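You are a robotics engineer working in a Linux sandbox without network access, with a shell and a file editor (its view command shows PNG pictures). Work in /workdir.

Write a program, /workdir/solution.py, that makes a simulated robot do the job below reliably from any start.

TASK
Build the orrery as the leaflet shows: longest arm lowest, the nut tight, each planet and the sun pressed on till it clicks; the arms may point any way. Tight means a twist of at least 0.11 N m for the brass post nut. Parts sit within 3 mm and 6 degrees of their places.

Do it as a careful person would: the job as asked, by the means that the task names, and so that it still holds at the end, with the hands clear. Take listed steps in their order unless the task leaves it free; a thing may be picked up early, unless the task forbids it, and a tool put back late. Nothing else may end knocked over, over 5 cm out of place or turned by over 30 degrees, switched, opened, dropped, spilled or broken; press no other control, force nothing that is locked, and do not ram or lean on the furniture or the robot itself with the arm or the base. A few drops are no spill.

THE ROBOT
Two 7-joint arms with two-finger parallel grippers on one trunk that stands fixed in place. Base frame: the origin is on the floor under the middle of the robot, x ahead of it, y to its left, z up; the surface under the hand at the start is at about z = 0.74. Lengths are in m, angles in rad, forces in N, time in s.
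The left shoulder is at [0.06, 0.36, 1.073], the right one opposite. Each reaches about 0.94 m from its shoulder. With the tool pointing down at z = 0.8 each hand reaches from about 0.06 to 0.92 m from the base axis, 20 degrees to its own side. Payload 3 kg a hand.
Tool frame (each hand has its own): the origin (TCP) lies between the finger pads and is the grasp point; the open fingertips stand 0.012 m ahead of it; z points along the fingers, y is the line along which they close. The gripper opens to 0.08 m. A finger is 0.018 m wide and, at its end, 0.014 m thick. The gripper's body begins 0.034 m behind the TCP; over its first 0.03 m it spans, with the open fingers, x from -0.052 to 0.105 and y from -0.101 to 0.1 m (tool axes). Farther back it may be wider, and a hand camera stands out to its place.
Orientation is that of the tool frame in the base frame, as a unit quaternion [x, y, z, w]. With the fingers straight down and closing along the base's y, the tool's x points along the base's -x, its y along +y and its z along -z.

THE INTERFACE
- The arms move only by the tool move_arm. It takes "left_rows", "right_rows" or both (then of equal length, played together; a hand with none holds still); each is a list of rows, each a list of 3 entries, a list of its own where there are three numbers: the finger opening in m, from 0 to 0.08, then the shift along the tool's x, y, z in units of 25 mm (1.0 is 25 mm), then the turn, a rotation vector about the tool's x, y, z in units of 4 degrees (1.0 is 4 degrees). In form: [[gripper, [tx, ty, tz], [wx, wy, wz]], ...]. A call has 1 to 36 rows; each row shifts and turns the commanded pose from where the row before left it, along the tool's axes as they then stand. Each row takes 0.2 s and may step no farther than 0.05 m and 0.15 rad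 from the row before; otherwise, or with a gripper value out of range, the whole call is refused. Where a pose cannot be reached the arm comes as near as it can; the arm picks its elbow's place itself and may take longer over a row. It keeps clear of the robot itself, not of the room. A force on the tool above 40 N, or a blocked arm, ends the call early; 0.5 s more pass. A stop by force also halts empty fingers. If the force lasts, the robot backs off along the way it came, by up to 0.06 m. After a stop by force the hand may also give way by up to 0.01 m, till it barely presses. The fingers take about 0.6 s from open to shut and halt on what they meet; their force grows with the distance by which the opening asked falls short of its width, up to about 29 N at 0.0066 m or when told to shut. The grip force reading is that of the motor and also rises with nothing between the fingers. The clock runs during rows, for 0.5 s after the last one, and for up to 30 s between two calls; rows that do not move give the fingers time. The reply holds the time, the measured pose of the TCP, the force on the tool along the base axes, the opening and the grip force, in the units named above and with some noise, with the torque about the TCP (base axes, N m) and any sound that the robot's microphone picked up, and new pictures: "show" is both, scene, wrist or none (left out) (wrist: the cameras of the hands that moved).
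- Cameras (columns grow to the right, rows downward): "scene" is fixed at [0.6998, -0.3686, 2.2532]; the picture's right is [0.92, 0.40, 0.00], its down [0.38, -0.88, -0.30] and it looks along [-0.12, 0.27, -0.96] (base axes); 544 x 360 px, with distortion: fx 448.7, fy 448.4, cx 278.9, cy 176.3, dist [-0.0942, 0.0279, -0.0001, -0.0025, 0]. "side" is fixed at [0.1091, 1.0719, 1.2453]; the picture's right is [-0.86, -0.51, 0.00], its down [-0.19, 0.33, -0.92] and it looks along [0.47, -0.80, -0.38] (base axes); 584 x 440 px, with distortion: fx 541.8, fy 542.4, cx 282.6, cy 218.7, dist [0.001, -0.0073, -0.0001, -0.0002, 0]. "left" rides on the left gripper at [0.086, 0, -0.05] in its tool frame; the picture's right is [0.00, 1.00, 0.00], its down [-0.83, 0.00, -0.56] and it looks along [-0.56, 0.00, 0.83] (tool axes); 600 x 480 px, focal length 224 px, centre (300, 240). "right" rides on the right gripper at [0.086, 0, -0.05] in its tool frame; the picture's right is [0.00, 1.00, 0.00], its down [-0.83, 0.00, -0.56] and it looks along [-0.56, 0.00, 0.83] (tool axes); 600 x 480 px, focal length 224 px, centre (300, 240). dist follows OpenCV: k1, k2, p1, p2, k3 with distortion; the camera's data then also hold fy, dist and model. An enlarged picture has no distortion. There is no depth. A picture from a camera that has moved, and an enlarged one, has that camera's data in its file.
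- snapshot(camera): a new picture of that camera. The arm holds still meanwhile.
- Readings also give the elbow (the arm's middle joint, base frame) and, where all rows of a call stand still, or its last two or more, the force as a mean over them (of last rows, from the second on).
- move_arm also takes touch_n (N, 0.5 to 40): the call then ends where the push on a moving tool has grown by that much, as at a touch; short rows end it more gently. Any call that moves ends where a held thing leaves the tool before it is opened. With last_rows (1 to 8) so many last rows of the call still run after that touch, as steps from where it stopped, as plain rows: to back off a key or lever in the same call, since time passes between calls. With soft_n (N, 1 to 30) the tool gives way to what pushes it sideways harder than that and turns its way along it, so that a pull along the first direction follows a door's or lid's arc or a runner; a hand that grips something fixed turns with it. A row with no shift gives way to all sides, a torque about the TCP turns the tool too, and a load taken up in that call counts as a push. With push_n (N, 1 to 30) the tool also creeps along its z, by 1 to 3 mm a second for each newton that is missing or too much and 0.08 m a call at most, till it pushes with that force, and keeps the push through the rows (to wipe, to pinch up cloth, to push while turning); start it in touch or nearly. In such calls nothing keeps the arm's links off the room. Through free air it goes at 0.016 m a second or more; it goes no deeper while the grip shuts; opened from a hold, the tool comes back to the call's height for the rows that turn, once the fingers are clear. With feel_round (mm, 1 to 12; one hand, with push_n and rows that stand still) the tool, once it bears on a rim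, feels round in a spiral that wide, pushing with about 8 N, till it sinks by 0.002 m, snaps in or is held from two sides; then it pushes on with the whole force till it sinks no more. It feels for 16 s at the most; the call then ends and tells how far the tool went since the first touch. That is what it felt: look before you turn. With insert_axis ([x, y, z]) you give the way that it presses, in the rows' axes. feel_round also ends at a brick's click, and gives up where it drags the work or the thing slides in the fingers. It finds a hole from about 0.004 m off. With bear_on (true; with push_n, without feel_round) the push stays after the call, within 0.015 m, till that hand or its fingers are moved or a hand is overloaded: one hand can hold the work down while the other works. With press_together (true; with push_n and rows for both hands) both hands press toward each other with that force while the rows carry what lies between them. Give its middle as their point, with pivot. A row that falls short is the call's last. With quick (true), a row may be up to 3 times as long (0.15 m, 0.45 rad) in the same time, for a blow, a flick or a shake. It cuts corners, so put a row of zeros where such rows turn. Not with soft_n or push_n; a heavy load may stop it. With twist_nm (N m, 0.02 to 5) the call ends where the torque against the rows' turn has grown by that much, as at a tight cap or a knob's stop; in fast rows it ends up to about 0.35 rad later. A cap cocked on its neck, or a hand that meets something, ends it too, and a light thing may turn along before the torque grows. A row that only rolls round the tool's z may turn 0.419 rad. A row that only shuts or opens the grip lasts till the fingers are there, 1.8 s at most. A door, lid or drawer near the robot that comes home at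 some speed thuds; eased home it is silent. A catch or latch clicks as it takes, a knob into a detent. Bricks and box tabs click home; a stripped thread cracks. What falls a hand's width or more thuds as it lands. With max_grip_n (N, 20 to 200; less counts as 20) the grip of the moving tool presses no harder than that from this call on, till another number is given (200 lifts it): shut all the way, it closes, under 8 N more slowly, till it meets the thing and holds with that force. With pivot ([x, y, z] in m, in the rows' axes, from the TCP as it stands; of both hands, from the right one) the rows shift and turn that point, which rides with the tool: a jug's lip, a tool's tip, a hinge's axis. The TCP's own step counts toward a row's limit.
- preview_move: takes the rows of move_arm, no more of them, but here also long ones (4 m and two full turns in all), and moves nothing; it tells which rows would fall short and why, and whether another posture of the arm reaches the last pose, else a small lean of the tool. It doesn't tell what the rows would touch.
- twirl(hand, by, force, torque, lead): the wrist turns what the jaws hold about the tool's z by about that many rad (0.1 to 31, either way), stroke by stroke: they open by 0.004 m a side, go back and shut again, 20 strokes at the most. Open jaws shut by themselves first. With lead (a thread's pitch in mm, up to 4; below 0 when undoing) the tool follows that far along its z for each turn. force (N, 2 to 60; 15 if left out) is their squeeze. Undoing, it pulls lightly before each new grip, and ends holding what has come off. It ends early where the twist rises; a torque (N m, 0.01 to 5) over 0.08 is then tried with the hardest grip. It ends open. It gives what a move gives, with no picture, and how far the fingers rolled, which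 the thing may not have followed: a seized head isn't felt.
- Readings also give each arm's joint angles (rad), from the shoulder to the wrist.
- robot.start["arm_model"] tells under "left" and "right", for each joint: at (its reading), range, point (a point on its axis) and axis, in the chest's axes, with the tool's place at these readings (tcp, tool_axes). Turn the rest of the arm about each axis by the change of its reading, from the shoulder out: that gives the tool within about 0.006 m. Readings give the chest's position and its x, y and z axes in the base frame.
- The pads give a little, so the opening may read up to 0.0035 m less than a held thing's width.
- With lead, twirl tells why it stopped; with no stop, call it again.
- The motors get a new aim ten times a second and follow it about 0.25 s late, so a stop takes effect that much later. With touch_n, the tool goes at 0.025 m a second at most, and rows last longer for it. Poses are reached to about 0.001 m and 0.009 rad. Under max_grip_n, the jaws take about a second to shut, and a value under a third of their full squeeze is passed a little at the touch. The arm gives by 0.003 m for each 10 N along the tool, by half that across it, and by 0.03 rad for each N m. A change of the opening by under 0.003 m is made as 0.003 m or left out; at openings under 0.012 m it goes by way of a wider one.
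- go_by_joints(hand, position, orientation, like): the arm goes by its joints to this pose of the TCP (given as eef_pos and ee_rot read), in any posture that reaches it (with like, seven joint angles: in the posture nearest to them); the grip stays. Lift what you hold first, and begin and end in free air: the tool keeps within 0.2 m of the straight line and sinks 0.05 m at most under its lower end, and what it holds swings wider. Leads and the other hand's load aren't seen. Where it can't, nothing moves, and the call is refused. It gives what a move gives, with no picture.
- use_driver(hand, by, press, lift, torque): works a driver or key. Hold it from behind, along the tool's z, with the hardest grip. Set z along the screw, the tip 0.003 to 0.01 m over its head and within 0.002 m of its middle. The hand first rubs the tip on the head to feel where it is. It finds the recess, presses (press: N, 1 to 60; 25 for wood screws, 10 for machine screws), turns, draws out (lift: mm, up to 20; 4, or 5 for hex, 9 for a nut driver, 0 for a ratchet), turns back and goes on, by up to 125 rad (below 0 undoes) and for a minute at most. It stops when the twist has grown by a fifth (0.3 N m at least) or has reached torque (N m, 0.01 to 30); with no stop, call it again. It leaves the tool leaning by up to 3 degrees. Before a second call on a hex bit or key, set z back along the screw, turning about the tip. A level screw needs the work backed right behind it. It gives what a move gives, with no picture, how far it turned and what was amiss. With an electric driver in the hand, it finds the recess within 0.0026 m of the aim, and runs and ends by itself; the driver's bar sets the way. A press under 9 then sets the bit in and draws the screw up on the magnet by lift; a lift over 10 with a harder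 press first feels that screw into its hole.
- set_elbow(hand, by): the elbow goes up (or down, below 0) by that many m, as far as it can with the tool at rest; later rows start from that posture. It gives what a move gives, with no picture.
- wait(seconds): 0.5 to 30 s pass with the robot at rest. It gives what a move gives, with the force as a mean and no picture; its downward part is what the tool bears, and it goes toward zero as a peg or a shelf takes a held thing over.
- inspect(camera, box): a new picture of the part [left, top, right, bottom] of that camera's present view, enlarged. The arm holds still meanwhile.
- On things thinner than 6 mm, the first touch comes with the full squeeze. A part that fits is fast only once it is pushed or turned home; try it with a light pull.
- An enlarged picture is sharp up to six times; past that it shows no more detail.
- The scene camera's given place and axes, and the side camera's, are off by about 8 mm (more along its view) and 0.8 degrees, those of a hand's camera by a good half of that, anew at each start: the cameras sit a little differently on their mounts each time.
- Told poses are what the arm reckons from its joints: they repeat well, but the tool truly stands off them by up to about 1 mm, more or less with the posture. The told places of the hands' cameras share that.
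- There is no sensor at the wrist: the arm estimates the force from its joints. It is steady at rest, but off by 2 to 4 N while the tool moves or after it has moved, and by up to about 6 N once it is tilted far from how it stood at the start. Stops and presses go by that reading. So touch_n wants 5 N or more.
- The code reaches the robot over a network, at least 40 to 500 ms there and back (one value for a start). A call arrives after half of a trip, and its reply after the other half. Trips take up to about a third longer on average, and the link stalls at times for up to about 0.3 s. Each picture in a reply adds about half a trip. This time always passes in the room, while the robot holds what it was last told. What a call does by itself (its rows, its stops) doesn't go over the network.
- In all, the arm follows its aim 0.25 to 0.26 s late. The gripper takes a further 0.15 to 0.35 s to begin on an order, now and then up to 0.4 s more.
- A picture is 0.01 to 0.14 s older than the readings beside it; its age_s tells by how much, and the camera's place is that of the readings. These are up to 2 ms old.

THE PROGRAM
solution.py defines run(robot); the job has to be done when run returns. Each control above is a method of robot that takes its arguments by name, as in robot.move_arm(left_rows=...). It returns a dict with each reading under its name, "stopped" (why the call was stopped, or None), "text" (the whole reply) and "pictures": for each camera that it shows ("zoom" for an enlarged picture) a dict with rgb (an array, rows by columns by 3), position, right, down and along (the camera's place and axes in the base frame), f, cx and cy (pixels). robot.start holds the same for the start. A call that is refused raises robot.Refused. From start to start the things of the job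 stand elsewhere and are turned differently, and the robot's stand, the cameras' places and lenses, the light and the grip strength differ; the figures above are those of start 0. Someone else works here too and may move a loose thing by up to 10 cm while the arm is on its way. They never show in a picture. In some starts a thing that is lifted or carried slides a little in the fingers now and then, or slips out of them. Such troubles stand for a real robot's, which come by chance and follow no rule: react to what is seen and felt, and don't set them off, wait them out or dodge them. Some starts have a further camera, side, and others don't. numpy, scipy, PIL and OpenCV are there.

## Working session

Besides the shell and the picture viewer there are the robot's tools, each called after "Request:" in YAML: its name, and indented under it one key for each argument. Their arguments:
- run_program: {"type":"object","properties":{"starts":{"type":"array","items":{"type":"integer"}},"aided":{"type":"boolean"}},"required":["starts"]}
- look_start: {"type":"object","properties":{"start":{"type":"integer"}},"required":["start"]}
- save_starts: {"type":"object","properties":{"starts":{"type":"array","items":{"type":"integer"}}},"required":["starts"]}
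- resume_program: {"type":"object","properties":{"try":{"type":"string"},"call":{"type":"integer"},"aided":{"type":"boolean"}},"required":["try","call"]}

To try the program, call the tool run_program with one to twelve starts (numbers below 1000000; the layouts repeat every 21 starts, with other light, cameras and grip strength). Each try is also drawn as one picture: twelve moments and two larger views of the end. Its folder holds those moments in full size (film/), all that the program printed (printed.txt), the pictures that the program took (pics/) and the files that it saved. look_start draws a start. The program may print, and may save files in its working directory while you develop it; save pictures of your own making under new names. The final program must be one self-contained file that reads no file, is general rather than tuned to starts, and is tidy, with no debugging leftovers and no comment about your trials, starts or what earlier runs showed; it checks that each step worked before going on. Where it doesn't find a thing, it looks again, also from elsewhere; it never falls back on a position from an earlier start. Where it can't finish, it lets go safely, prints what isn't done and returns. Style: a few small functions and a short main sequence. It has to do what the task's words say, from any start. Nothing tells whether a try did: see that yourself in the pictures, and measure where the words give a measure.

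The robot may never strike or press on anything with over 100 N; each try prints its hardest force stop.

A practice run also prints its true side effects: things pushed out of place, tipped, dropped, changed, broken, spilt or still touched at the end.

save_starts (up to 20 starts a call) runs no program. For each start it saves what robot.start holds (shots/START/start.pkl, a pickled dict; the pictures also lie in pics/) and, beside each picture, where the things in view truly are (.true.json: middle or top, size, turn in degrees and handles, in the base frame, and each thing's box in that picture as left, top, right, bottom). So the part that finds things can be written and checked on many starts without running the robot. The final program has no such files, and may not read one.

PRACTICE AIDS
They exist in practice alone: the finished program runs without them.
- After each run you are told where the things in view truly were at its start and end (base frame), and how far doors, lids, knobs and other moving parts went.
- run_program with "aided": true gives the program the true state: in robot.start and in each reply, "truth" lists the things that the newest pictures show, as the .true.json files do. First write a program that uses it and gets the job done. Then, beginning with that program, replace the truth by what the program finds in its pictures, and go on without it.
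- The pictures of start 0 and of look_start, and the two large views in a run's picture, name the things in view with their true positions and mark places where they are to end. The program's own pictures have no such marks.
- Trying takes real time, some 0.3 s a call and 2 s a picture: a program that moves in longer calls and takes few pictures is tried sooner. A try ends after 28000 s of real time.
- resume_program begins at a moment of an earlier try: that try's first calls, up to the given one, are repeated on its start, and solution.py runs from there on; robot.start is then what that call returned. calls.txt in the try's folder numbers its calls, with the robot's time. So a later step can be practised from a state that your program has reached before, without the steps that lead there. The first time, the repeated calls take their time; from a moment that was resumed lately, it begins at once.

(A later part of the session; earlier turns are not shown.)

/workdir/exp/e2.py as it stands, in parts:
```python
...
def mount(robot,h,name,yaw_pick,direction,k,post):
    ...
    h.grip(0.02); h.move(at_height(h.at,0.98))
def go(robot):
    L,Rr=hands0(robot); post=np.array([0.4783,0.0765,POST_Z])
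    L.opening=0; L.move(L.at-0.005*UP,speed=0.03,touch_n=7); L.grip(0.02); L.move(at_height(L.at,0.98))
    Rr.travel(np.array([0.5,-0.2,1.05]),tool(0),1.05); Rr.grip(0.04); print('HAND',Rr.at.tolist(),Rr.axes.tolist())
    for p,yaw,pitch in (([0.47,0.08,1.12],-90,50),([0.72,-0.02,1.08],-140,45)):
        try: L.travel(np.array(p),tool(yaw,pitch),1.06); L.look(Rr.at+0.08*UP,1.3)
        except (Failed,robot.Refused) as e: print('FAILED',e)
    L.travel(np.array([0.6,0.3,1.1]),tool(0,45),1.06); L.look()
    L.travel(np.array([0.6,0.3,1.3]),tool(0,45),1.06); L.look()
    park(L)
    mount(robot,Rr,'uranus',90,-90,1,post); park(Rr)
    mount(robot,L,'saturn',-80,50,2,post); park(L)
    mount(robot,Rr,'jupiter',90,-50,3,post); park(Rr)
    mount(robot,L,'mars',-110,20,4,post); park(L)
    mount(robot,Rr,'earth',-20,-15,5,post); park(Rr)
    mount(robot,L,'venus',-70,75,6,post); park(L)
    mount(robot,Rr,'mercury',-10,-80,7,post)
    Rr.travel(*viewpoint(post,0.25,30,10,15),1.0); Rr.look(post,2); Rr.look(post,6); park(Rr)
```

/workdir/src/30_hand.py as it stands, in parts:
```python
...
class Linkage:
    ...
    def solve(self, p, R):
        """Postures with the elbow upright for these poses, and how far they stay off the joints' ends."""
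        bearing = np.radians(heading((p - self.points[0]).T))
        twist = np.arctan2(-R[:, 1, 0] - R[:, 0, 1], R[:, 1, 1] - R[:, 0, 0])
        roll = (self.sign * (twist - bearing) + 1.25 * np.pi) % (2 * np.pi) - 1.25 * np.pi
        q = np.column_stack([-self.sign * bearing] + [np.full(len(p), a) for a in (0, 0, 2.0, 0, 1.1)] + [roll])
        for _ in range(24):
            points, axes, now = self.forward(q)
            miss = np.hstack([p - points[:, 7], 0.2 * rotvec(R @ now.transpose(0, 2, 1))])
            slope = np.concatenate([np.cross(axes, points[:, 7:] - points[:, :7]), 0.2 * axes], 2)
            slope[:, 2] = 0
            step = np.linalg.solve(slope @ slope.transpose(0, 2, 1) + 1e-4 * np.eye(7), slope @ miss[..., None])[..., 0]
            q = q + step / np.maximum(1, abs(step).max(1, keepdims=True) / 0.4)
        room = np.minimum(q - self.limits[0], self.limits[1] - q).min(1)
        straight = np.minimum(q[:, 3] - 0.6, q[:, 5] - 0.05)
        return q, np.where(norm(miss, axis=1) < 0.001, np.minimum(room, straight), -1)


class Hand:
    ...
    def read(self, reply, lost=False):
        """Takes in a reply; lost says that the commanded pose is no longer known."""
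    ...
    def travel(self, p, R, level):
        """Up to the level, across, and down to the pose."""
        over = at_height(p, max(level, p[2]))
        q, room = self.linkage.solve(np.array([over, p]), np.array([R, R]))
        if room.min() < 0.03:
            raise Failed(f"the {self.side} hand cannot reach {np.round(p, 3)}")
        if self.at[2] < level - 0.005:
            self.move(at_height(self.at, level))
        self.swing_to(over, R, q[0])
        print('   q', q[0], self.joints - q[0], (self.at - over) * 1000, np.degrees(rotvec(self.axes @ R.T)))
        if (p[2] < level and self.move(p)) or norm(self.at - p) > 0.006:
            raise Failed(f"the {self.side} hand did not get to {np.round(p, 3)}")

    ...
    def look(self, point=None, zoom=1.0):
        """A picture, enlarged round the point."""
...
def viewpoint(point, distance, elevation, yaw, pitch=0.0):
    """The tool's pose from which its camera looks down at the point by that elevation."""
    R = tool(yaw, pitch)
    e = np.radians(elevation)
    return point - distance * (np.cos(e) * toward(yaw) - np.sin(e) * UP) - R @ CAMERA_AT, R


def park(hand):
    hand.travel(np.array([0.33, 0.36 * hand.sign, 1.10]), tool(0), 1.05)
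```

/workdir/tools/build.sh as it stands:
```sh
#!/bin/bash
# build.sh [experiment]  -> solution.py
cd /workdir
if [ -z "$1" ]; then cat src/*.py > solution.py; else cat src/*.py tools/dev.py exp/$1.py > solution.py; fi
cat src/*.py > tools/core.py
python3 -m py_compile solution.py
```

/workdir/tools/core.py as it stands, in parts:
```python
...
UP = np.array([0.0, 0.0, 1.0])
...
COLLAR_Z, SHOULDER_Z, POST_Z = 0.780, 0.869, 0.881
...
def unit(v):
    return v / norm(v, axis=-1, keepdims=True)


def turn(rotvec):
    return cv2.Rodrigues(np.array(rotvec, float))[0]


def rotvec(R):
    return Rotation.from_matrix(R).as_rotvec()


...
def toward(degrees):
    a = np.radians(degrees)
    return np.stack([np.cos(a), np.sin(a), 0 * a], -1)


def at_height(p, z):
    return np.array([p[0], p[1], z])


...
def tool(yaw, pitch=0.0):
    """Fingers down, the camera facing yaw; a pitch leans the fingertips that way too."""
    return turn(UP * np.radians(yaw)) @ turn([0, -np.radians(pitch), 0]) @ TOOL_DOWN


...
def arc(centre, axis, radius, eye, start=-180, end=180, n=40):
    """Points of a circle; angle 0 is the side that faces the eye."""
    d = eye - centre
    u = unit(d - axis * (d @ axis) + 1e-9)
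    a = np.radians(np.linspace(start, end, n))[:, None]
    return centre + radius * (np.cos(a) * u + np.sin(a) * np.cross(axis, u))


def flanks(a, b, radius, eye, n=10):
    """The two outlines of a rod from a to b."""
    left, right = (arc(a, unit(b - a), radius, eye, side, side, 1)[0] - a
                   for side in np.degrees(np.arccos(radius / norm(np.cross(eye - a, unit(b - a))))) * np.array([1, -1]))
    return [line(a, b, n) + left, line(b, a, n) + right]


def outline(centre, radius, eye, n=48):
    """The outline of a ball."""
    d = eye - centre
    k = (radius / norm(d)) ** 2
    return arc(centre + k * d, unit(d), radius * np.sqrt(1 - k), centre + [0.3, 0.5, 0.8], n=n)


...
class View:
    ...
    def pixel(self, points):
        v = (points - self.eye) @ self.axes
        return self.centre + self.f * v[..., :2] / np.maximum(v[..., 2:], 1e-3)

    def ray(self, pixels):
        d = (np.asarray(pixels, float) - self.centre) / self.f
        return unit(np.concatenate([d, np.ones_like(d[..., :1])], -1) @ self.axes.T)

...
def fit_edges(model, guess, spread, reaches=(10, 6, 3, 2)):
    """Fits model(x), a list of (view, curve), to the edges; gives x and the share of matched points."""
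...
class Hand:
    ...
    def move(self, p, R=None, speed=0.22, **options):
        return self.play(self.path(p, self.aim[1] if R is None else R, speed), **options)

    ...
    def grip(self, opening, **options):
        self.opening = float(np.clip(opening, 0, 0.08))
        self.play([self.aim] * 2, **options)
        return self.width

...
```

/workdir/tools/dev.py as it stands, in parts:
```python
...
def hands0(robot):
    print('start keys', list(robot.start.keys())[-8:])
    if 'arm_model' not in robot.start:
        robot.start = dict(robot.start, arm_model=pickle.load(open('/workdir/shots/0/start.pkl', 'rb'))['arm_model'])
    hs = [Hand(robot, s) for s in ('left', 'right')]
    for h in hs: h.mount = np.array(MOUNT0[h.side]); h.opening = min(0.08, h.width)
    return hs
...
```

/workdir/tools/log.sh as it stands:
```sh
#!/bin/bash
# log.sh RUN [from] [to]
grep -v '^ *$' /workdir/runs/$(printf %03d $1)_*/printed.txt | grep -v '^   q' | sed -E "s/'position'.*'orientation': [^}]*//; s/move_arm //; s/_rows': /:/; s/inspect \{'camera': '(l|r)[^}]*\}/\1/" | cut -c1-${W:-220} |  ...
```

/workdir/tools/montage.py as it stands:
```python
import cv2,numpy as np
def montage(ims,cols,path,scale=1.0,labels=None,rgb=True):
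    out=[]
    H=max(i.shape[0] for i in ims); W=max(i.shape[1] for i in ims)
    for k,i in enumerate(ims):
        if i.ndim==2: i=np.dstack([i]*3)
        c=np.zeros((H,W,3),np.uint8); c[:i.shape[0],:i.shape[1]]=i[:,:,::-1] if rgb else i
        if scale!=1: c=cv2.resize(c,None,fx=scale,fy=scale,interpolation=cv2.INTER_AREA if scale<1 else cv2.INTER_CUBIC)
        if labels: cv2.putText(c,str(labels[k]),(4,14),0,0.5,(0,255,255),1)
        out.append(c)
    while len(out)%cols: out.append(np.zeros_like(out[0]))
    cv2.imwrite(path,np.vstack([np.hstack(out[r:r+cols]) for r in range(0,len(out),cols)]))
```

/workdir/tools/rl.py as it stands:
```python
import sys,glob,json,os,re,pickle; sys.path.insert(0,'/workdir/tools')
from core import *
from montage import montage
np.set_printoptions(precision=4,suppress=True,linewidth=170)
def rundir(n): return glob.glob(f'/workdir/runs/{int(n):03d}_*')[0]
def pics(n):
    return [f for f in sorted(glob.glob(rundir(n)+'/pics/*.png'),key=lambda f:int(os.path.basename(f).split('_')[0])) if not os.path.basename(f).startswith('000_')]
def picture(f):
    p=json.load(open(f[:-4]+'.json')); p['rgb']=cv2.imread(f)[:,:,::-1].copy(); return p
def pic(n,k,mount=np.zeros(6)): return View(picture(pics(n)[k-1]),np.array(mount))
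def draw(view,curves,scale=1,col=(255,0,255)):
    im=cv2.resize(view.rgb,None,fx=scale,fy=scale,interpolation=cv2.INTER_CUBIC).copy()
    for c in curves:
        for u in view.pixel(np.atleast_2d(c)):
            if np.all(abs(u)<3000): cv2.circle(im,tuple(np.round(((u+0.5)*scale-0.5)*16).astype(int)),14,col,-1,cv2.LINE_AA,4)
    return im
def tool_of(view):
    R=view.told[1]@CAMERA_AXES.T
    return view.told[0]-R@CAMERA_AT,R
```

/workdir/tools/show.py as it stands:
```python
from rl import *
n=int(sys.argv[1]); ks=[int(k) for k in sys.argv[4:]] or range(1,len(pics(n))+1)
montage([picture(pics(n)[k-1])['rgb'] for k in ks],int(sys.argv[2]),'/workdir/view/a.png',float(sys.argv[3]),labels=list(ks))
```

View /workdir/start0/pics/000_scene.png

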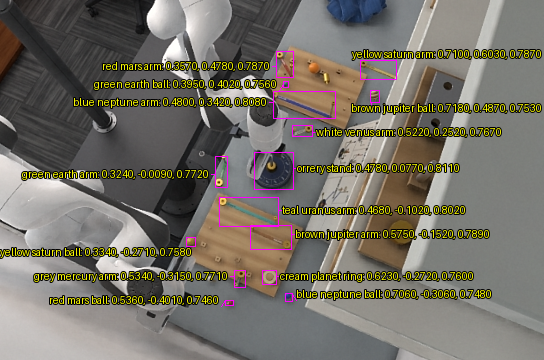

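View /workdir/start0/pics/000_side.png

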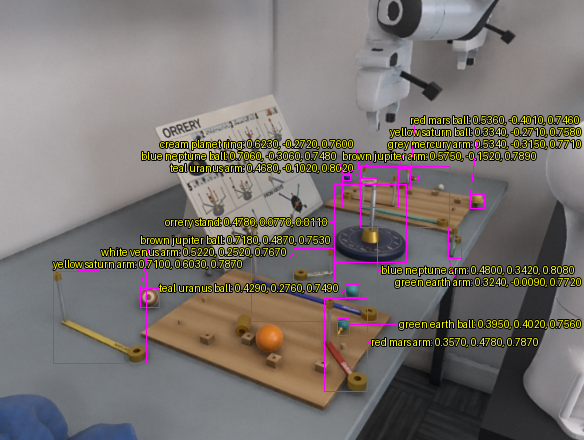

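```bash
cd /workdir && tools/log.sh 10 | cut -c1-260; python3 tools/show.py 10 2 1.0; cat runs/010_start0/calls.txt | tail -30 | cut -c1-200
```

```text
start keys ['right_joint angles', 'right_elbow', 'chest position', 'chest axes', '4.00 times; it has an f, cx and cy of its own', 'truth', 'pictures', 'arm_model']
#1 t=101.9 {'left:1, 'touch_n': 7} [0.4793, 0.2995, 0.893] F [-0.8, 3.0, 1.5] w 0.0104 29.0 
#2 t=103.2 {'left:2} [0.4793, 0.2995, 0.8922] F [-1.4, 0.2, -0.6] w 0.0203 0.1 
#3 t=104.2 {'left:2} [0.4795, 0.3002, 0.9795] F [0.8, 2.6, 0.2] w 0.0203 0.0 
#4 t=105.5 {'right:3} [0.3964, 0.0623, 1.0498] F [-0.9, -2.2, -1.9] w 0.0697 0.0 
#5 t=107.3 go_by_joints {'hand': 'right', } [0.4997, -0.2003, 1.0502] F [-1.4, 0.2, -1.2] w 0.0697 0.1 
#6 t=108.9 {'right:2} [0.4998, -0.2004, 1.0501] F [-1.4, 0.2, -1.4] w 0.0398 0.1 
HAND [0.4998, -0.2004, 1.0501] [[-0.9999900000500002, -0.0019999900000500005, -0.003999980000100001], [-0.0019999900000500005, 0.9999980000100004, -3.999980000100001e-06], [0.003999980000100001, 3.999980000100001e-06, -0
#7 t=109.9 {'left:2} [0.4798, 0.3014, 1.06] F [0.0, -0.6, -1.2] w 0.0203 0.0 
#8 t=113.5 go_by_joints {'hand': 'left', } [0.4695, 0.0797, 1.12] F [2.7, 2.0, -2.9] w 0.0203 0.0 
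#9 pic1 l 
FAILED the left hand cannot reach [ 0.72 -0.02  1.08]
FAILED Failed('the left hand cannot reach [0.6 0.3 1.1]')
57 81.9 s move_arm
58 82.8 s move_arm
59 83.7 s move_arm
60 83.9 s inspect
61 86.6 s go_by_joints
62 87.7 s move_arm
63 87.9 s inspect
64 88.8 s move_arm
65 89.7 s move_arm
66 90.7 s move_arm
67 91.6 s move_arm
68 92.8 s move_arm
69 93.1 s inspect
70 94.5 s move_arm
71 94.7 s inspect
72 96.2 s move_arm
73 96.4 s inspect
74 98.4 s move_arm
75 98.6 s inspect
76 100.7 s move_arm
77 100.9 s inspect
78 101.9 s move_arm
79 103.2 s move_arm
80 104.2 s move_arm
81 105.5 s move_arm
82 107.3 s go_by_joints
83 108.9 s move_arm
84 109.9 s move_arm
85 113.5 s go_by_joints
86 113.7 s inspect
```

View /workdir/view/a.png

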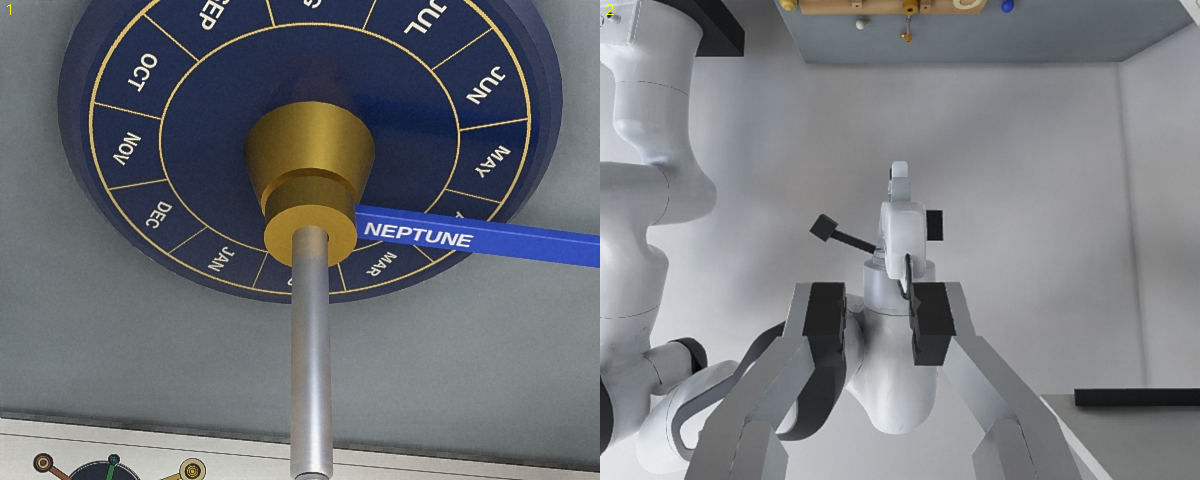

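```bash
cd /workdir && python3 - <<'E'
import re
s=open('src/30_hand.py').read()
s=s.replace("straight = np.minimum(q[:, 3] - 0.6, q[:, 5] - 0.05)","straight = q[:, 3] - 0.6")
s=s.replace("        print('   q', q[0], self.joints - q[0], (self.at - over) * 1000, np.degrees(rotvec(self.axes @ R.T)))\n","")
open('src/30_hand.py','w').write(s)
s=open('exp/e2.py').read()
i=s.index('def go(robot)')
s=s[:i]+'''def go(robot):
    L,Rr=hands0(robot); post=np.array([0.4783,0.0765,POST_Z])
    def tryit(f):
        try: f()
        except (Failed,robot.Refused) as e: print('FAILED',e)
    tryit(lambda:(L.travel(np.array([0.5,0.12,1.12]),tool(-90,50),1.06), L.look(Rr.at+0.08*UP,2.5)))
    Rr.travel(np.array([0.5,-0.2,1.05]),tool(90),1.05); print('HAND',Rr.at.tolist(),Rr.axes.tolist()); L.look(Rr.at+0.08*UP,2)
    tryit(lambda:(L.travel(np.array([0.6,0.3,1.1]),tool(0,45),1.06), L.look()))
    tryit(lambda:(L.travel(np.array([0.55,0.45,1.25]),tool(-20,45),1.06), L.look()))
    park(L)
    mount(robot,Rr,'uranus',90,-90,1,post); park(Rr)
    mount(robot,L,'saturn',-80,50,2,post); park(L)
    mount(robot,Rr,'jupiter',90,-50,3,post); park(Rr)
    mount(robot,L,'mars',-110,20,4,post); park(L)
    mount(robot,Rr,'earth',-20,-15,5,post); park(Rr)
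    mount(robot,L,'venus',-70,75,6,post); park(L)
    mount(robot,Rr,'mercury',-10,-80,7,post)
    Rr.travel(*viewpoint(post,0.25,30,10,15),1.0); Rr.look(post,2); Rr.look(post,6); park(Rr)
'''
open('exp/e2.py','w').write(s)
E
tools/build.sh e2; python3 - <<'E'
import pickle,numpy as np
np.set_printoptions(precision=3,suppress=True,linewidth=170)
s=pickle.load(open('/workdir/shots/0/start.pkl','rb'))
for k,v in s['arm_model']['left'].items(): print(k,np.array(v).tolist())
E
```

```text
at [0.5051, 0.02932, 0.14207, 2.21831, -0.00559, 0.89466, 0.65101]
range [[-2.86234, 2.86234], [-1.72788, 1.72788], [-2.86234, 2.86234], [0.10472, 3.03687], [-2.86234, 2.86234], [-0.57596, 3.12414], [-3.64774, 2.07694]]
point [[0.06, 0.36, 0.0], [0.06, 0.36, 0.0], [0.0681, 0.3555, 0.3159], [0.1339, 0.3058, 0.3135], [0.4136, 0.0935, 0.1374], [0.4136, 0.0935, 0.1374], [0.4836, 0.0403, 0.0303]]
axis [[0.0, 0.0, -1.0], [0.4839, 0.8751, 0.0], [-0.0257, 0.0142, -0.9996], [0.6029, 0.7978, -0.0042], [-0.6205, 0.4722, 0.6261], [0.6056, 0.7958, 0.0001], [0.0002, -0.0003, 1.0]]
slides [False, False, False, False, False, False, False]
tcp [0.4836, 0.0403, -0.0697]
tool_axes [[-1.0, -0.0004, 0.0002], [-0.0004, 1.0, 0.0003], [-0.0002, 0.0003, -1.0]]
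```

Request:
resume_program:
  try: "010_start0"
  call: 86
  aided: true

```text
start 0: the program ran to its end; ended at 328 s after 125 calls; force stops 1, the hardest at 54 N; side effects: none; picture: runs/011_start0/film.png
truly, at the start (base frame, m): orrery stand middle [0.478, 0.077, 0.811], turned -23.0 degrees; blue neptune arm middle [0.48, 0.342, 0.808], turned 0.0 degrees; teal uranus arm middle [0.468, -0.102, 0.802], turned 0.0 degrees; yellow saturn arm middle [0.71, 0.603, 0.787], turned -2.0 degrees; brown jupiter arm middle [0.575, -0.152, 0.789], turned 180.0 degrees; red mars arm middle [0.357, 0.478, 0.787], turned -40.0 degrees; green earth arm middle [0.324, -0.009, 0.772], turned 99.0 degrees; white venus arm middle [0.522, 0.252, 0.767], turned -135.0 degrees; grey mercury arm middle [0.534, -0.315, 0.771], turned -87.0 degrees; cream planet ring middle [0.623, -0.272, 0.76], turned -90.0 degrees; blue neptune ball middle [0.706, -0.306, 0.748], turned -32.0 degrees; teal uranus ball middle [0.429, 0.276, 0.749], turned -105.0 degrees; yellow saturn ball middle [0.334, -0.271, 0.758], turned 147.0 degrees; brown jupiter ball middle [0.718, 0.487, 0.753], turned -49.0 degrees; red mars ball middle [0.536, -0.401, 0.746], turned -143.0 degrees; green earth ball middle [0.395, 0.402, 0.756], turned 90.0 degrees
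truly, at the end (base frame, m): orrery stand middle [0.478, 0.077, 0.811], turned -23.0 degrees; blue neptune arm middle [0.482, 0.185, 0.837], turned 88.0 degrees; teal uranus arm middle [0.479, -0.02, 0.843], turned -90.0 degrees; yellow saturn arm middle [0.529, 0.136, 0.849], turned 50.0 degrees; brown jupiter arm middle [0.517, 0.032, 0.852], turned -50.0 degrees; red mars arm middle [0.521, 0.091, 0.862], turned 20.0 degrees; green earth arm middle [0.513, 0.067, 0.867], turned -15.0 degrees; white venus arm middle [0.522, 0.252, 0.767], turned -135.0 degrees; grey mercury arm middle [0.481, 0.06, 0.869], turned -81.0 degrees; cream planet ring middle [0.623, -0.272, 0.76], turned -90.0 degrees; blue neptune ball middle [0.706, -0.306, 0.748], turned -32.0 degrees; teal uranus ball middle [0.429, 0.276, 0.749], turned -105.0 degrees; yellow saturn ball middle [0.334, -0.271, 0.758], turned 147.0 degrees; brown jupiter ball middle [0.718, 0.487, 0.753], turned -49.0 degrees; red mars ball middle [0.536, -0.401, 0.746], turned -143.0 degrees; green earth ball middle [0.395, 0.402, 0.756], turned 90.0 degrees
64(7.04135466359191e-05), np.float64(-0.9568232523877056), np.float64(0.0), np.float64(2.7787016964444873), np.float64(-2.1261516547106655e-05), np.float64(1.319746546771573), np.float64(0.00012084779068178855)], 'orientation': [np.float64(0.0), np.float64(1.0), np.float64(0.0), np.float64(0.0)]} [0.3299, -0.3598, 1.1005] F [-0.9, -0.8, -1.7] w 0.0203 0.0 ['stops so far: 1, the hardest at 54 N']
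```

```bash
cd /workdir && sed -i "s/s\/'position'.\*'orientation': \[^}\]\*\/\//s\/'position'.*'orientation': [^}]*\/\//" tools/log.sh; W=200 tools/log.sh 11 | grep -v "^#.*\(left\|right\):[0-9]*} " | cut -c1-200; python3 tools/show.py 11 2 1.0 1 2 3 4
```

```text
start keys ['right_joint angles', 'right_elbow', 'chest position', 'chest axes', '1.30 times; it has an f, cx and cy of its own', 'truth', 'pictures', 'arm_model']
#1 t=114.8 go_by_joints {'hand': 'left', } [0.5005, 0.1199, 1.12] F [0.7, 1.2, -2.3] w 0.0203 0.0 
#2 pic1 l 
#3 t=118.1 go_by_joints {'hand': 'right', } [0.5, -0.1996, 1.0499] F [-0.3, 0.2, -1.4] w 0.0398 0.1 
HAND [0.5, -0.1996, 1.0499] [[0.002829846123990988, -0.999994998504553, 0.0014124223142719676], [-0.999994998504553, -0.0028278455258121324, 0.0014164235106296785], [-0.0014124223142719676, -0.0014164
#4 pic2 l 
#5 t=122.6 go_by_joints {'hand': 'left', } [0.6003, 0.2997, 1.0998] F [0.2, -0.8, -2.6] w 0.0203 0.0 
#6 pic3 snapshot {'camera': 'left'} ['taken']
#7 t=125.9 go_by_joints {'hand': 'left', } [0.5497, 0.4502, 1.2501] F [1.7, 0.3, -2.9] w 0.0203 0.0 
#8 pic4 snapshot {'camera': 'left'} ['taken']
#9 t=128.4 go_by_joints {'hand': 'left', } [0.3297, 0.3598, 1.1] F [1.2, 0.9, 0.0] w 0.0203 0.1 
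#10 t=130.8 go_by_joints {'hand': 'right', } [0.5705, -0.1029, 0.9797] F [1.3, -0.2, -1.5] w 0.0398 0.1 
#13 pic5 r 
  located [ 0.5711 -0.1025  0.8558] moved [ 0.0766 -0.4707 -0.2426] 0.9852941176470589
#17 t=142.9 go_by_joints {'hand': 'right', } [0.4783, -0.1229, 1.0169] F [-0.7, 0.0, -3.6] w 0.0104 29.0 
#19 pic6 r 
  hub in hand [  0.2249 198.6546  94.3979] was [  0.6707 199.5858  92.4784] 0.7456627399102413
#21 t=150.0 {'right:10, 'touch_n': 7} [0.4784, -0.123, 0.8929] F [0.8, -3.6, 0.9] w 0.0104 28.8 
MOUNT uranus hub top at [0.4776 0.0762 0.7997] expected 0.802
#25 t=155.8 go_by_joints {'hand': 'right', } [0.3299, -0.36, 1.0996] F [-0.4, 0.2, -1.0] w 0.0203 0.1 
#26 t=159.7 go_by_joints {'hand': 'left', } [0.7955, 0.6004, 0.9802] F [-0.4, -0.5, 2.1] w 0.0203 0.0 
#29 pic7 l 
  located [0.7948 0.6009 0.8337] moved [-0.6439  0.8574 -0.2653] 0.9705882352941176
#33 t=170.7 go_by_joints {'hand': 'left', } [0.5833, 0.2025, 1.0036] F [-0.2, 1.6, -1.8] w 0.0101 29.2 
#35 pic8 l 
  hub in hand [  33.7791 -160.4954   80.4314] was [  33.9153 -160.6857   80.0089] 0.5355415421545345
#37 t=177.3 {'left:9, 'touch_n': 7} [0.5842, 0.2027, 0.89] F [0.9, 1.0, 1.5] w 0.0101 29.1 
MOUNT saturn hub top at [0.4785 0.0767 0.8106] expected 0.8130000000000001
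#41 t=183.6 go_by_joints {'hand': 'left', } [0.3302, 0.3602, 1.1003] F [-1.2, 0.9, -1.4] w 0.0203 0.1 
#42 t=186.0 go_by_joints {'hand': 'right', } [0.5098, -0.1514, 0.98] F [-0.1, -1.0, -2.1] w 0.0203 0.0 
#45 pic9 r 
  located [ 0.51   -0.1524  0.8288] moved [ 0.4962 -0.381  -0.2246] 0.9852941176470589
#49 t=197.8 go_by_joints {'hand': 'right', } [0.558, -0.0181, 0.9901] F [-0.2, -1.3, -1.6] w 0.0104 28.9 
#51 pic10 r 
  hub in hand [  -0.6131 -123.6861   65.9465] was [  -0.2171 -123.7828   65.7742] 0.5436680526823998
#53 t=204.1 {'right:8, 'touch_n': 7} [0.5594, -0.0182, 0.8871] F [0.9, -0.7, 1.6] w 0.0104 29.2 
MOUNT jupiter hub top at [0.4789 0.0761 0.8218] expected 0.8240000000000001
#57 t=213.2 go_by_joints {'hand': 'right', } [0.33, -0.3597, 1.0998] F [-1.1, 0.2, -0.4] w 0.0203 0.1 
#58 t=217.0 go_by_joints {'hand': 'left', } [0.3977, 0.4441, 0.9799] F [1.3, 1.9, 0.4] w 0.0203 0.2 
#61 pic11 l 
  located [0.3972 0.4442 0.8258] moved [ 0.028  -0.0962 -0.1883] 0.9852941176470589
#65 t=228.4 go_by_joints {'hand': 'left', } [0.5702, 0.1099, 0.9872] F [0.5, 0.8, 0.8] w 0.0099 28.7 
#67 pic12 l 
  hub in hand [ 35.1338 -90.9584  64.0221] was [ 33.3171 -92.0967  63.3883] 0.5335477340508945
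#69 t=234.2 {'left:7, 'touch_n': 7} [0.5712, 0.108, 0.8966] F [2.7, 0.6, 1.9] w 0.0099 29.0 
MOUNT mars hub top at [0.479  0.076  0.8327] expected 0.835
#73 t=240.2 go_by_joints {'hand': 'left', } [0.3298, 0.3602, 1.0994] F [1.4, -0.6, -1.7] w 0.0198 0.0 
#74 t=242.9 go_by_joints {'hand': 'right', } [0.3167, 0.033, 0.9799] F [-0.8, -2.3, -2.2] w 0.0203 0.0 
#77 pic13 r 
  located [0.3179 0.0323 0.8038] moved [ 0.5258 -0.6337 -0.207 ] 0.9852941176470589
#81 t=258.5 go_by_joints {'hand': 'right', } [0.5536, 0.0563, 0.9744] F [-0.8, -1.0, -0.7] w 0.0096 29.2 
#83 pic14 r 
  hub in hand [-37.6364 -67.8726  50.4622] was [-37.7968 -68.1     50.0581] 0.9222222222222223
#85 t=264.5 {'right:6, 'touch_n': 7} [0.5546, 0.0555, 0.8947] F [2.1, 0.1, 1.6] w 0.0096 28.7 ["stopped in row 6 (right hand): the force on the tool changed by as much as was asked; the commanded pose
MOUNT earth hub top at [0.4796 0.0763 0.8445] expected 0.8460000000000001
#89 t=273.2 go_by_joints {'hand': 'right', } [0.3303, -0.3599, 1.1003] F [0.2, -1.0, -3.5] w 0.0198 0.0 
#90 t=275.4 go_by_joints {'hand': 'left', } [0.4988, 0.2285, 0.9799] F [0.4, -0.9, -1.8] w 0.0198 0.0 
#93 pic15 l 
  located [0.4992 0.2281 0.7929] moved [ 0.204  -0.8869 -0.1262] 0.9852941176470589
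#97 t=287.7 go_by_joints {'hand': 'left', } [0.4956, 0.1229, 0.9817] F [-0.3, 2.2, -0.6] w 0.0 22.6 ['stops so far: 1, the hardest at 54 N']
#98 pic16 l 
  hub in hand [24.1041 46.7832 64.6151] was [16.7375 46.4575 70.0792] 0.05555555555555555
#100 t=291.9 {'left:5, 'touch_n': 7} [0.4902, 0.128, 0.9178] F [0.1, 0.5, 0.3] w 0.0 22.5 ['stops so far: 1, the hardest at 54 N']
MOUNT venus hub top at [0.4784 0.0766 0.8533] expected 0.857
#104 t=301.0 go_by_joints {'hand': 'left', } [0.3298, 0.36, 1.1005] F [-0.8, 0.3, 1.1] w 0.02 0.0 ['stops so far: 1, the hardest at 54 N']
#105 t=303.3 go_by_joints {'hand': 'right', } [0.5355, -0.338, 0.9798] F [0.1, -0.9, -0.4] w 0.0198 0.1 ['stops so far: 1, the hardest at 54 N']
#108 pic17 r 
  located [ 0.5354 -0.3395  0.7928] moved [ 0.1264 -1.0702 -0.1753] 0.9852941176470589
#112 t=313.6 go_by_joints {'hand': 'right', } [0.4852, 0.0376, 0.9537] F [0.7, -0.6, -0.8] w 0.0101 28.9 ['stops so far: 1, the hardest at 54 N']
#114 pic18 r 
  hub in hand [ 8.6798 38.914  30.0748] was [ 8.8901 38.8575 30.0865] 0.9717445906831502
#116 t=318.2 {'right:4, 'touch_n': 7} [0.4853, 0.0371, 0.8938] F [-0.4, -2.7, -1.4] w 0.0101 28.6 ['stops so far: 1, the hardest at 54 N']
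MOUNT mercury hub top at [0.4788 0.0763 0.8636] expected 0.868
#120 t=323.2 go_by_joints {'hand': 'right', } [0.359, 0.0552, 0.9999] F [-1.0, -0.8, -0.4] w 0.0203 0.1 ['stops so far: 1, the hardest at 54 N']
#122 pic19 r 
#123 pic20 r 
#125 t=328.2 go_by_joints {'hand': 'right', } [0.3299, -0.3598, 1.1005] F [-0.9, -0.8, -1.7] w 0.0203 0.0 ['stops so far: 1, the hardest at 54 N']
```

View /workdir/view/a.png

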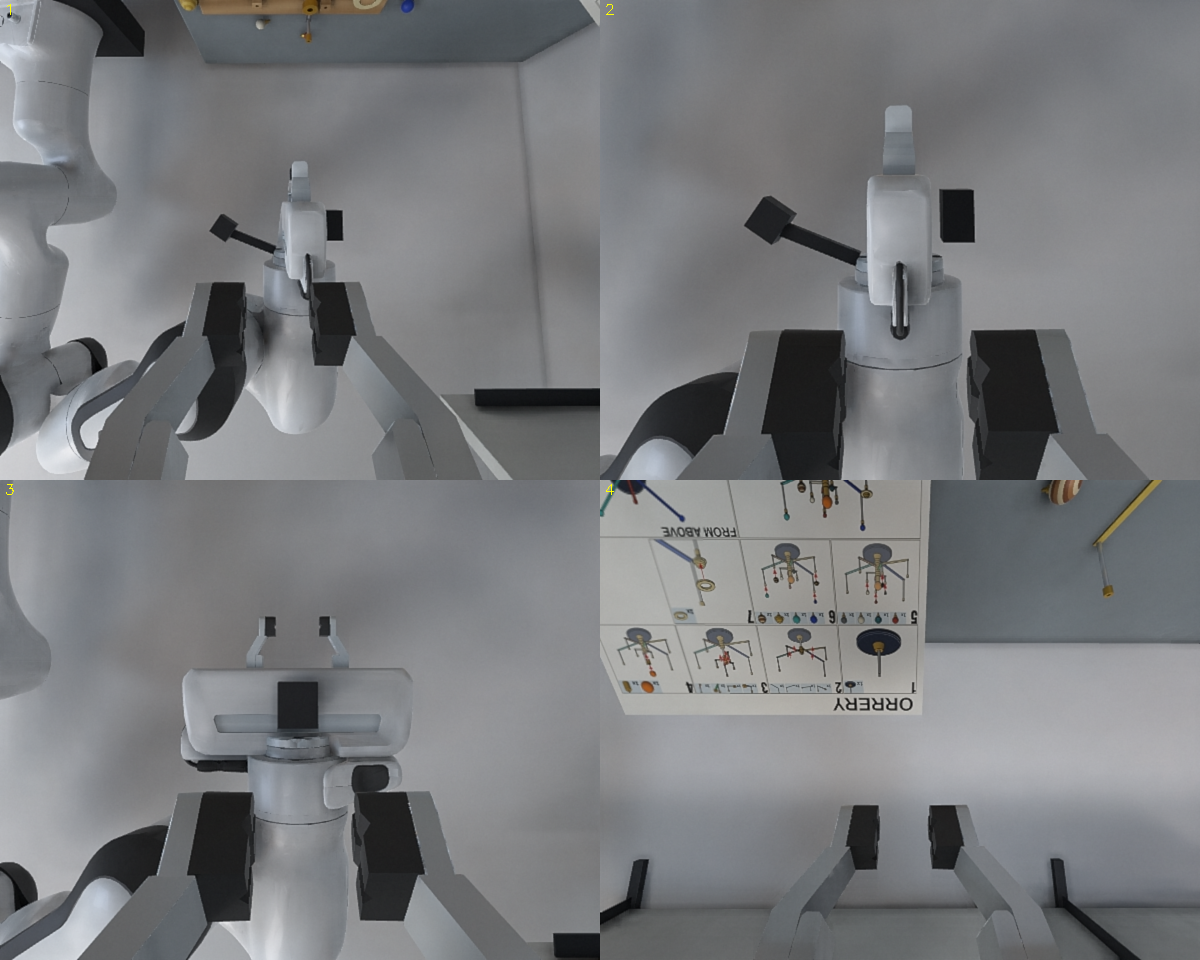

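```bash
cd /workdir && W=330 tools/log.sh 11 | sed -n '/^#90 /,/^#97 /p'; ls runs/011_start0/pics; python3 tools/show.py 11 2 1.0 16 17 20 21
```

```text
#90 t=275.4 go_by_joints {'hand': 'left', } [0.4988, 0.2285, 0.9799] F [0.4, -0.9, -1.8] w 0.0198 0.0 
#91 t=276.7 {'left:3} [0.4992, 0.2294, 0.8532] F [1.1, -0.1, -0.9] w 0.0198 0.0 
#92 t=278.2 {'left:2} [0.4992, 0.2293, 0.8532] F [1.5, -0.2, -1.2] w 0.0299 0.0 
#93 pic15 l 
  located [0.4992 0.2281 0.7929] moved [ 0.204  -0.8869 -0.1262] 0.9852941176470589
#94 t=280.0 {'left:4} [0.5037, 0.2363, 0.8185] F [0.6, 0.3, -1.2] w 0.0299 0.1 ['stops so far: 1, the hardest at 54 N', 'stopped in row 4 (left hand): the force on the tool passed its limit at 54 N (the readings are from after the stop); the commanded pose is now the measured one']
#95 t=281.5 {'left:2} [0.5026, 0.2362, 0.8205] F [0.0, -2.0, -1.4] w 0.0 23.2 ['stops so far: 1, the hardest at 54 N']
#96 t=283.5 {'left:7} [0.5008, 0.2365, 0.9646] F [0.5, -0.8, -0.1] w 0.0 22.9 ['stops so far: 1, the hardest at 54 N']
#97 t=287.7 go_by_joints {'hand': 'left', } [0.4956, 0.1229, 0.9817] F [-0.3, 2.2, -0.6] w 0.0 22.6 ['stops so far: 1, the hardest at 54 N']
108_zoom.json
108_zoom.png
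110_zoom.json
110_zoom.png
112_zoom.json
112_zoom.png
115_left.json
115_left.png
117_left.json
117_left.png
123_zoom.json
123_zoom.png
130_zoom.json
130_zoom.png
143_zoom.json
143_zoom.png
150_zoom.json
150_zoom.png
161_zoom.json
161_zoom.png
168_zoom.json
168_zoom.png
180_zoom.json
180_zoom.png
187_zoom.json
187_zoom.png
198_zoom.json
198_zoom.png
205_zoom.json
205_zoom.png
216_zoom.json
216_zoom.png
222_zoom.json
222_zoom.png
233_zoom.json
233_zoom.png
239_zoom.json
239_zoom.png
248_zoom.json
248_zoom.png
249_zoom.json
249_zoom.png
```

View /workdir/view/a.png

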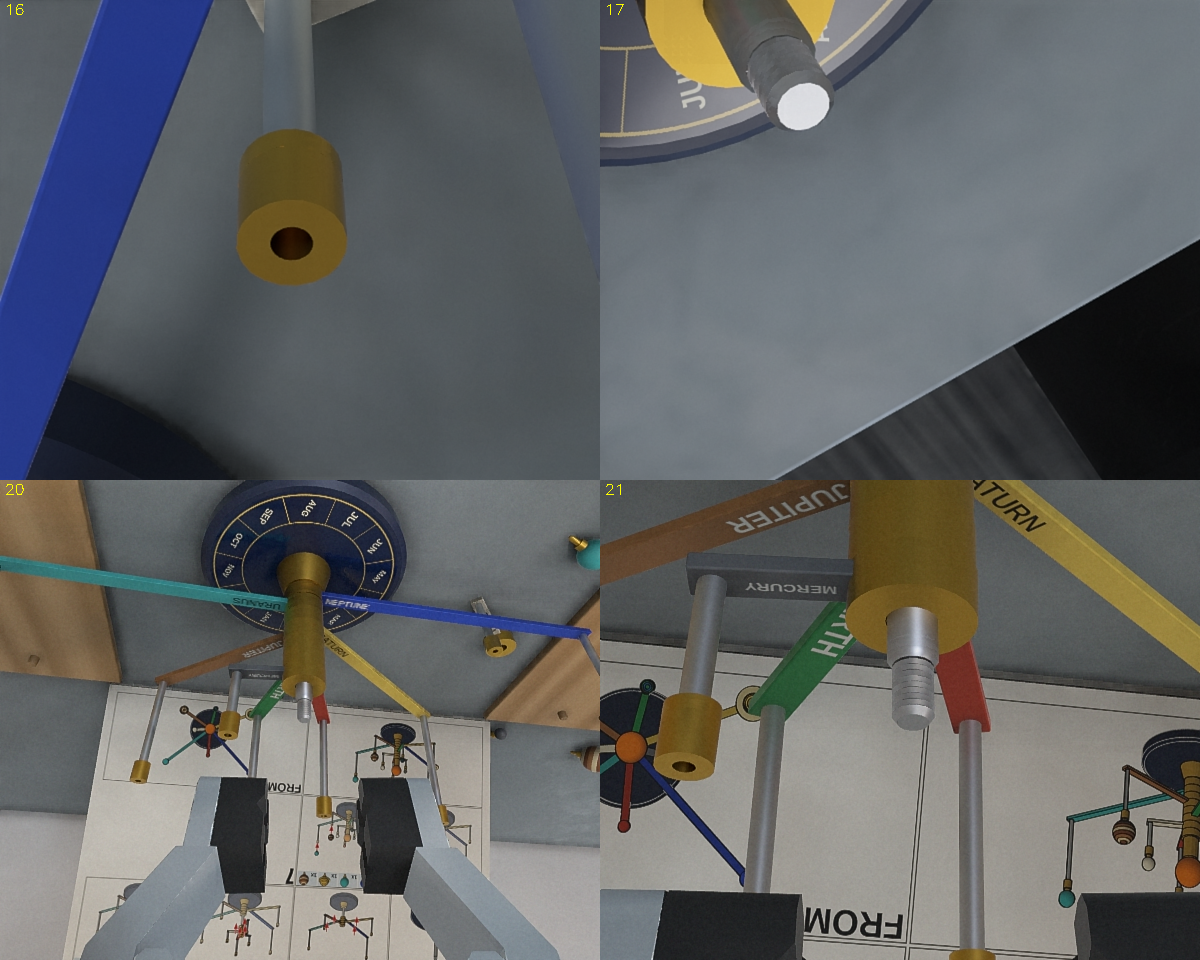

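```bash
cd /workdir
cat > tools/grip1.py <<'E'
from rl import *
m=[-0.002375,-0.002492,0.008468,-0.001559,0.002179,0.002186]
v=pic(11,2,m); at=np.array([0.4998,-0.2004,1.0501]); R=tool(0)
def plane(v,u,p,n):
    d=v.ray(u); return v.eye+d*((p-v.eye)@n)/(d@n)
def t(u,y): return (plane(v,np.array(u,float),at+R@[0,y,0],R[:,1])-at)@R*1000
for name,u,y in [('tip',(286,106),.034),('tip',(312,106),.034),('fbase',(283,175),.04),('fbase',(315,175),.04),('body',(267,180),.09),('body',(332,180),.09),('body',(269,303),.1),('body',(331,303),.1),
   ('block',(340,189),.015),('block',(375,189),.015),('block',(375,242),.015),('cam',(169,195),.012),('cam',(143,220),.012),('cam',(170,244),.012),('cam',(196,214),.012),('stalk',(258,258),0),('link7',(238,285),0),('link7',(362,285),0),('link7',(362,368),0)]:
    print(name,t(u,y))
v=pic(11,3,m); at=np.array([0.5,-0.1996,1.0499]); R=tool(90)
def t(u,x): return (plane(v,np.array(u,float),at+R@[x,0,0],R[:,0])-at)@R*1000
for name,u,x in [('tip',(259,137),-.009),('tip',(275,137),-.009),('knee',(259,160),-.009),('fb',(247,180),-.011),('fb',(247,188),-.011),('fbi',(262,188),-.011),('body',(185,189),-.015),('body',(410,189),-.015),('body',(183,270),-.02),('body',(412,270),-.02),
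  ('block',(278,202),-.052),('block',(318,202),-.052),('block',(318,250),-.052),('link7',(247,280),0),('link7',(346,280),0),('knob',(402,285),-.02),('knob',(402,313),-.02),('cable',(181,290),0)]:
    print(name,t(u,x))
E
cd tools && python3 grip1.py
```

```text
tip [ 8.5254 34.     11.6256]
tip [-8.9626 34.     11.5723]
fbase [ 10.4017  40.     -34.5146]
fbase [-10.5158  40.     -34.5746]
body [ 18.1099  90.     -37.1376]
body [-18.5611  90.     -37.2422]
body [  16.3281  100.     -102.3852]
body [ -16.8224  100.     -102.4693]
block [-28.6286  15.     -44.4041]
block [-52.9964  15.     -44.473 ]
block [-52.3859  15.     -80.7458]
cam [ 91.0929  12.     -48.3241]
cam [108.9055  12.     -65.5745]
cam [ 89.7204  12.     -82.0914]
cam [ 71.9536  12.     -61.5384]
stalk [ 29.3403  -0.     -93.5679]
link7 [  43.4856   -0.     -112.3486]
link7 [ -44.6714   -0.     -112.5762]
link7 [ -43.8485   -0.     -169.3091]
tip [-9.     34.2754 10.6193]
tip [-9.     19.978  10.5745]
knee [-9.     34.1679 -9.9506]
fb [-11.      44.4771 -27.6635]
fb [-11.      44.4216 -34.67  ]
fbi [-11.      31.2361 -34.7091]
body [-15.      97.9266 -35.3641]
body [-15.     -97.7525 -35.9437]
body [ -20.       96.893  -103.2937]
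body [ -20.     -96.226 -103.815]
block [-52.      15.5045 -45.5601]
block [-52.     -15.8992 -45.6518]
block [-52.     -15.6027 -82.6197]
link7 [   0.       44.9839 -115.7076]
link7 [  -0.      -42.6392 -115.9414]
knob [ -20.      -87.4681 -116.1025]
knob [ -20.      -86.8564 -138.8671]
cable [   0.      103.2348 -124.1629]
```

```bash
cd /workdir
python3 - <<'E'
s=open('/workdir/exp/e2.py').read()
i=s.index('def go(robot)')
base=s[:i]+'''
def rod_model(v,a,b,r,ends=(1,1)):
    ax=unit(b-a); cs=flanks(a+0.1*(b-a),b-0.1*(b-a),r,v.eye,10)
    for p,sgn,on in ((a,-1,ends[0]),(b,1,ends[1])):
        if on: cs.append(arc(p,ax,r,v.eye,110,250,14) if (v.eye-p)@ax*sgn>0 else arc(p,ax,r,v.eye,-70,70,14))
    return [(v,c) for c in cs]
def nut_model(v,foot,ax):
    return rod_model(v,foot,foot+0.030*ax,0.0108)+rod_model(v,foot+0.033*ax,foot+0.0405*ax,0.003,(0,1))
def ball_model(v,c,ax,r):
    return [(v,outline(c,r,v.eye))]+rod_model(v,c+(r+0.0005)*ax,c+(r+0.0035)*ax,0.004,(0,1))+rod_model(v,c+(r+0.0045)*ax,c+(r+0.0095)*ax,0.002,(0,0))+[(v,arc(c+(r+0.009)*ax,unit(v.eye-c),0.002,c+ax,-60,60,8))]
def save(name,v,model):
    im=v.rgb.copy()
    for m in model:
        for u in v.pixel(m[1]):
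            if np.all(abs(u)<3000): cv2.circle(im,tuple(np.round(u*16).astype(int)),14,(255,0,255),-1,cv2.LINE_AA,4)
    cv2.imwrite(name+'.png',im[:,:,::-1])
'''
open('/workdir/exp/common2.txt','w').write(base)
open('/workdir/exp/e3.py','w').write(base+'''
def go(robot):
    L,Rr=hands0(robot); post=np.array([0.4783,0.0765,POST_Z])
    L.look(np.array([0.5,0.23,0.78]),1.01)
    mount(robot,L,'venus',-135,75,6,post); park(L)
    Rr.travel(np.array([0.5,-0.33,1.0]),tool(-10),1.0); Rr.look()
    mount(robot,Rr,'mercury',-10,-80,7,post); park(Rr)
    foot=np.array([0.519,0.496,0.760]); hd=-62.6; R=tool(hd,-33)
    g=foot+0.020*toward(hd)
    L.travel(g-0.05*R[:,2],R,1.0); L.grip(0.036)
    v=L.look(g,5)
    x,m=fit_edges(lambda x:nut_model(v,np.array([x[0],x[1],0.760]),toward(x[2])),[foot[0],foot[1],hd],np.array([.002,.002,3]),(16,10,6,3,2))
    print('nut',x,m); foot=np.array([x[0],x[1],0.760]); hd=x[2]; save('nut0',v,nut_model(v,foot,toward(hd)))
    R=tool(hd,-33); g=foot+0.020*toward(hd)+0.004*UP
    L.move(g,R,speed=0.05,touch_n=10); L.grip(0)
    ft=L.axes.T@(foot-L.at); ax=L.axes.T@toward(hd)
    L.move(at_height(L.at,1.0))
    R=tool(-20,57); L.travel(post+0.03*UP-R@ft,R,1.0)
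    v=L.look(L.at+L.axes@ft,5)
    f=lambda x:nut_model(v,L.at+L.axes@np.array([x[0],x[3],x[1]]),L.axes@turn([0,x[2],0])@ax)
    x,m=fit_edges(f,[ft[0],ft[2],0,0],np.array([.002,.002,.03,.0003]),(16,10,6,3,2)); print('in hand',x,ft,m); save('nut1',v,f(x))
    ft=np.array([x[0],x[3],x[1]]); print('axis',L.axes@turn([0,x[2],0])@ax)
    L.move(post+0.003*UP-R@ft,speed=0.02); L.look(post,6)
    L.move(post-0.013*UP-R@ft,speed=0.01,touch_n=6); print('FOOT',L.at+L.axes@ft); L.look(post,6)
''')
E
tools/build.sh e3; sed -n 172,176p runs/011_start0/calls.txt
```

```text
172 265.8 s move_arm
173 266.9 s move_arm
174 268.0 s move_arm
175 273.2 s go_by_joints
176 275.4 s go_by_joints
```

Request:
resume_program:
  try: "011_start0"
  call: 175
  aided: true

```text
start 0: the program ran to its end; ended at 318 s after 28 calls; force stops 0; side effects: none; picture: runs/012_start0/film.png
truly, at the start (base frame, m): orrery stand middle [0.478, 0.077, 0.811], turned -23.0 degrees; blue neptune arm middle [0.48, 0.342, 0.808], turned 0.0 degrees; teal uranus arm middle [0.468, -0.102, 0.802], turned 0.0 degrees; yellow saturn arm middle [0.71, 0.603, 0.787], turned -2.0 degrees; brown jupiter arm middle [0.575, -0.152, 0.789], turned 180.0 degrees; red mars arm middle [0.357, 0.478, 0.787], turned -40.0 degrees; green earth arm middle [0.324, -0.009, 0.772], turned 99.0 degrees; white venus arm middle [0.522, 0.252, 0.767], turned -135.0 degrees; grey mercury arm middle [0.534, -0.315, 0.771], turned -87.0 degrees; cream planet ring middle [0.623, -0.272, 0.76], turned -90.0 degrees; blue neptune ball middle [0.706, -0.306, 0.748], turned -32.0 degrees; teal uranus ball middle [0.429, 0.276, 0.749], turned -105.0 degrees; yellow saturn ball middle [0.334, -0.271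, 0.758], turned 147.0 degrees; brown jupiter ball middle [0.718, 0.487, 0.753], turned -49.0 degrees; red mars ball middle [0.536, -0.401, 0.746], turned -143.0 degrees; green earth ball middle [0.395, 0.402, 0.756], turned 90.0 degrees
truly, at the end (base frame, m): orrery stand middle [0.478, 0.077, 0.811], turned -23.0 degrees; blue neptune arm middle [0.479, 0.186, 0.836], turned 90.0 degrees; teal uranus arm middle [0.481, -0.02, 0.843], turned -89.0 degrees; yellow saturn arm middle [0.529, 0.137, 0.849], turned 51.0 degrees; brown jupiter arm middle [0.518, 0.033, 0.852], turned -49.0 degrees; red mars arm middle [0.521, 0.092, 0.862], turned 21.0 degrees; green earth arm middle [0.513, 0.068, 0.867], turned -14.0 degrees; white venus arm middle [0.487, 0.106, 0.889], turned 74.0 degrees; grey mercury arm middle [0.573, 0.029, 0.75], turned 167.0 degrees; cream planet ring middle [0.623, -0.272, 0.76], turned -90.0 degrees; blue neptune ball middle [0.706, -0.306, 0.748], turned -32.0 degrees; teal uranus ball middle [0.429, 0.276, 0.749], turned -105.0 degrees; yellow saturn ball middle [0.334, -0.271, 0.758], turned 147.0 degrees; brown jupiter ball middle [0.718, 0.487, 0.753], turned -49.0 degrees; red mars ball middle [0.536, -0.401, 0.746], turned -143.0 degrees; green earth ball middle [0.395, 0.402, 0.756], turned 90.0 degrees
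.float64(0.9996573249755574), np.float64(0.0), np.float64(0.0)]} [0.5226, -0.0436, 0.9561] F [-3.1, 4.6, -0.8] w 0.0 22.3 ['heard: thud', 'stopped (right hand): the held thing left the tool; the commanded pose is now the measured one']
#28 t=318.2 move_arm {'right_rows': 3} [0.4894, 0.0305, 0.9428] F [-1.4, 0.4, -2.8] w 0.0 22.9 
FAILED Failed('the right hand did not get to [0.486 0.037 0.942]')
```

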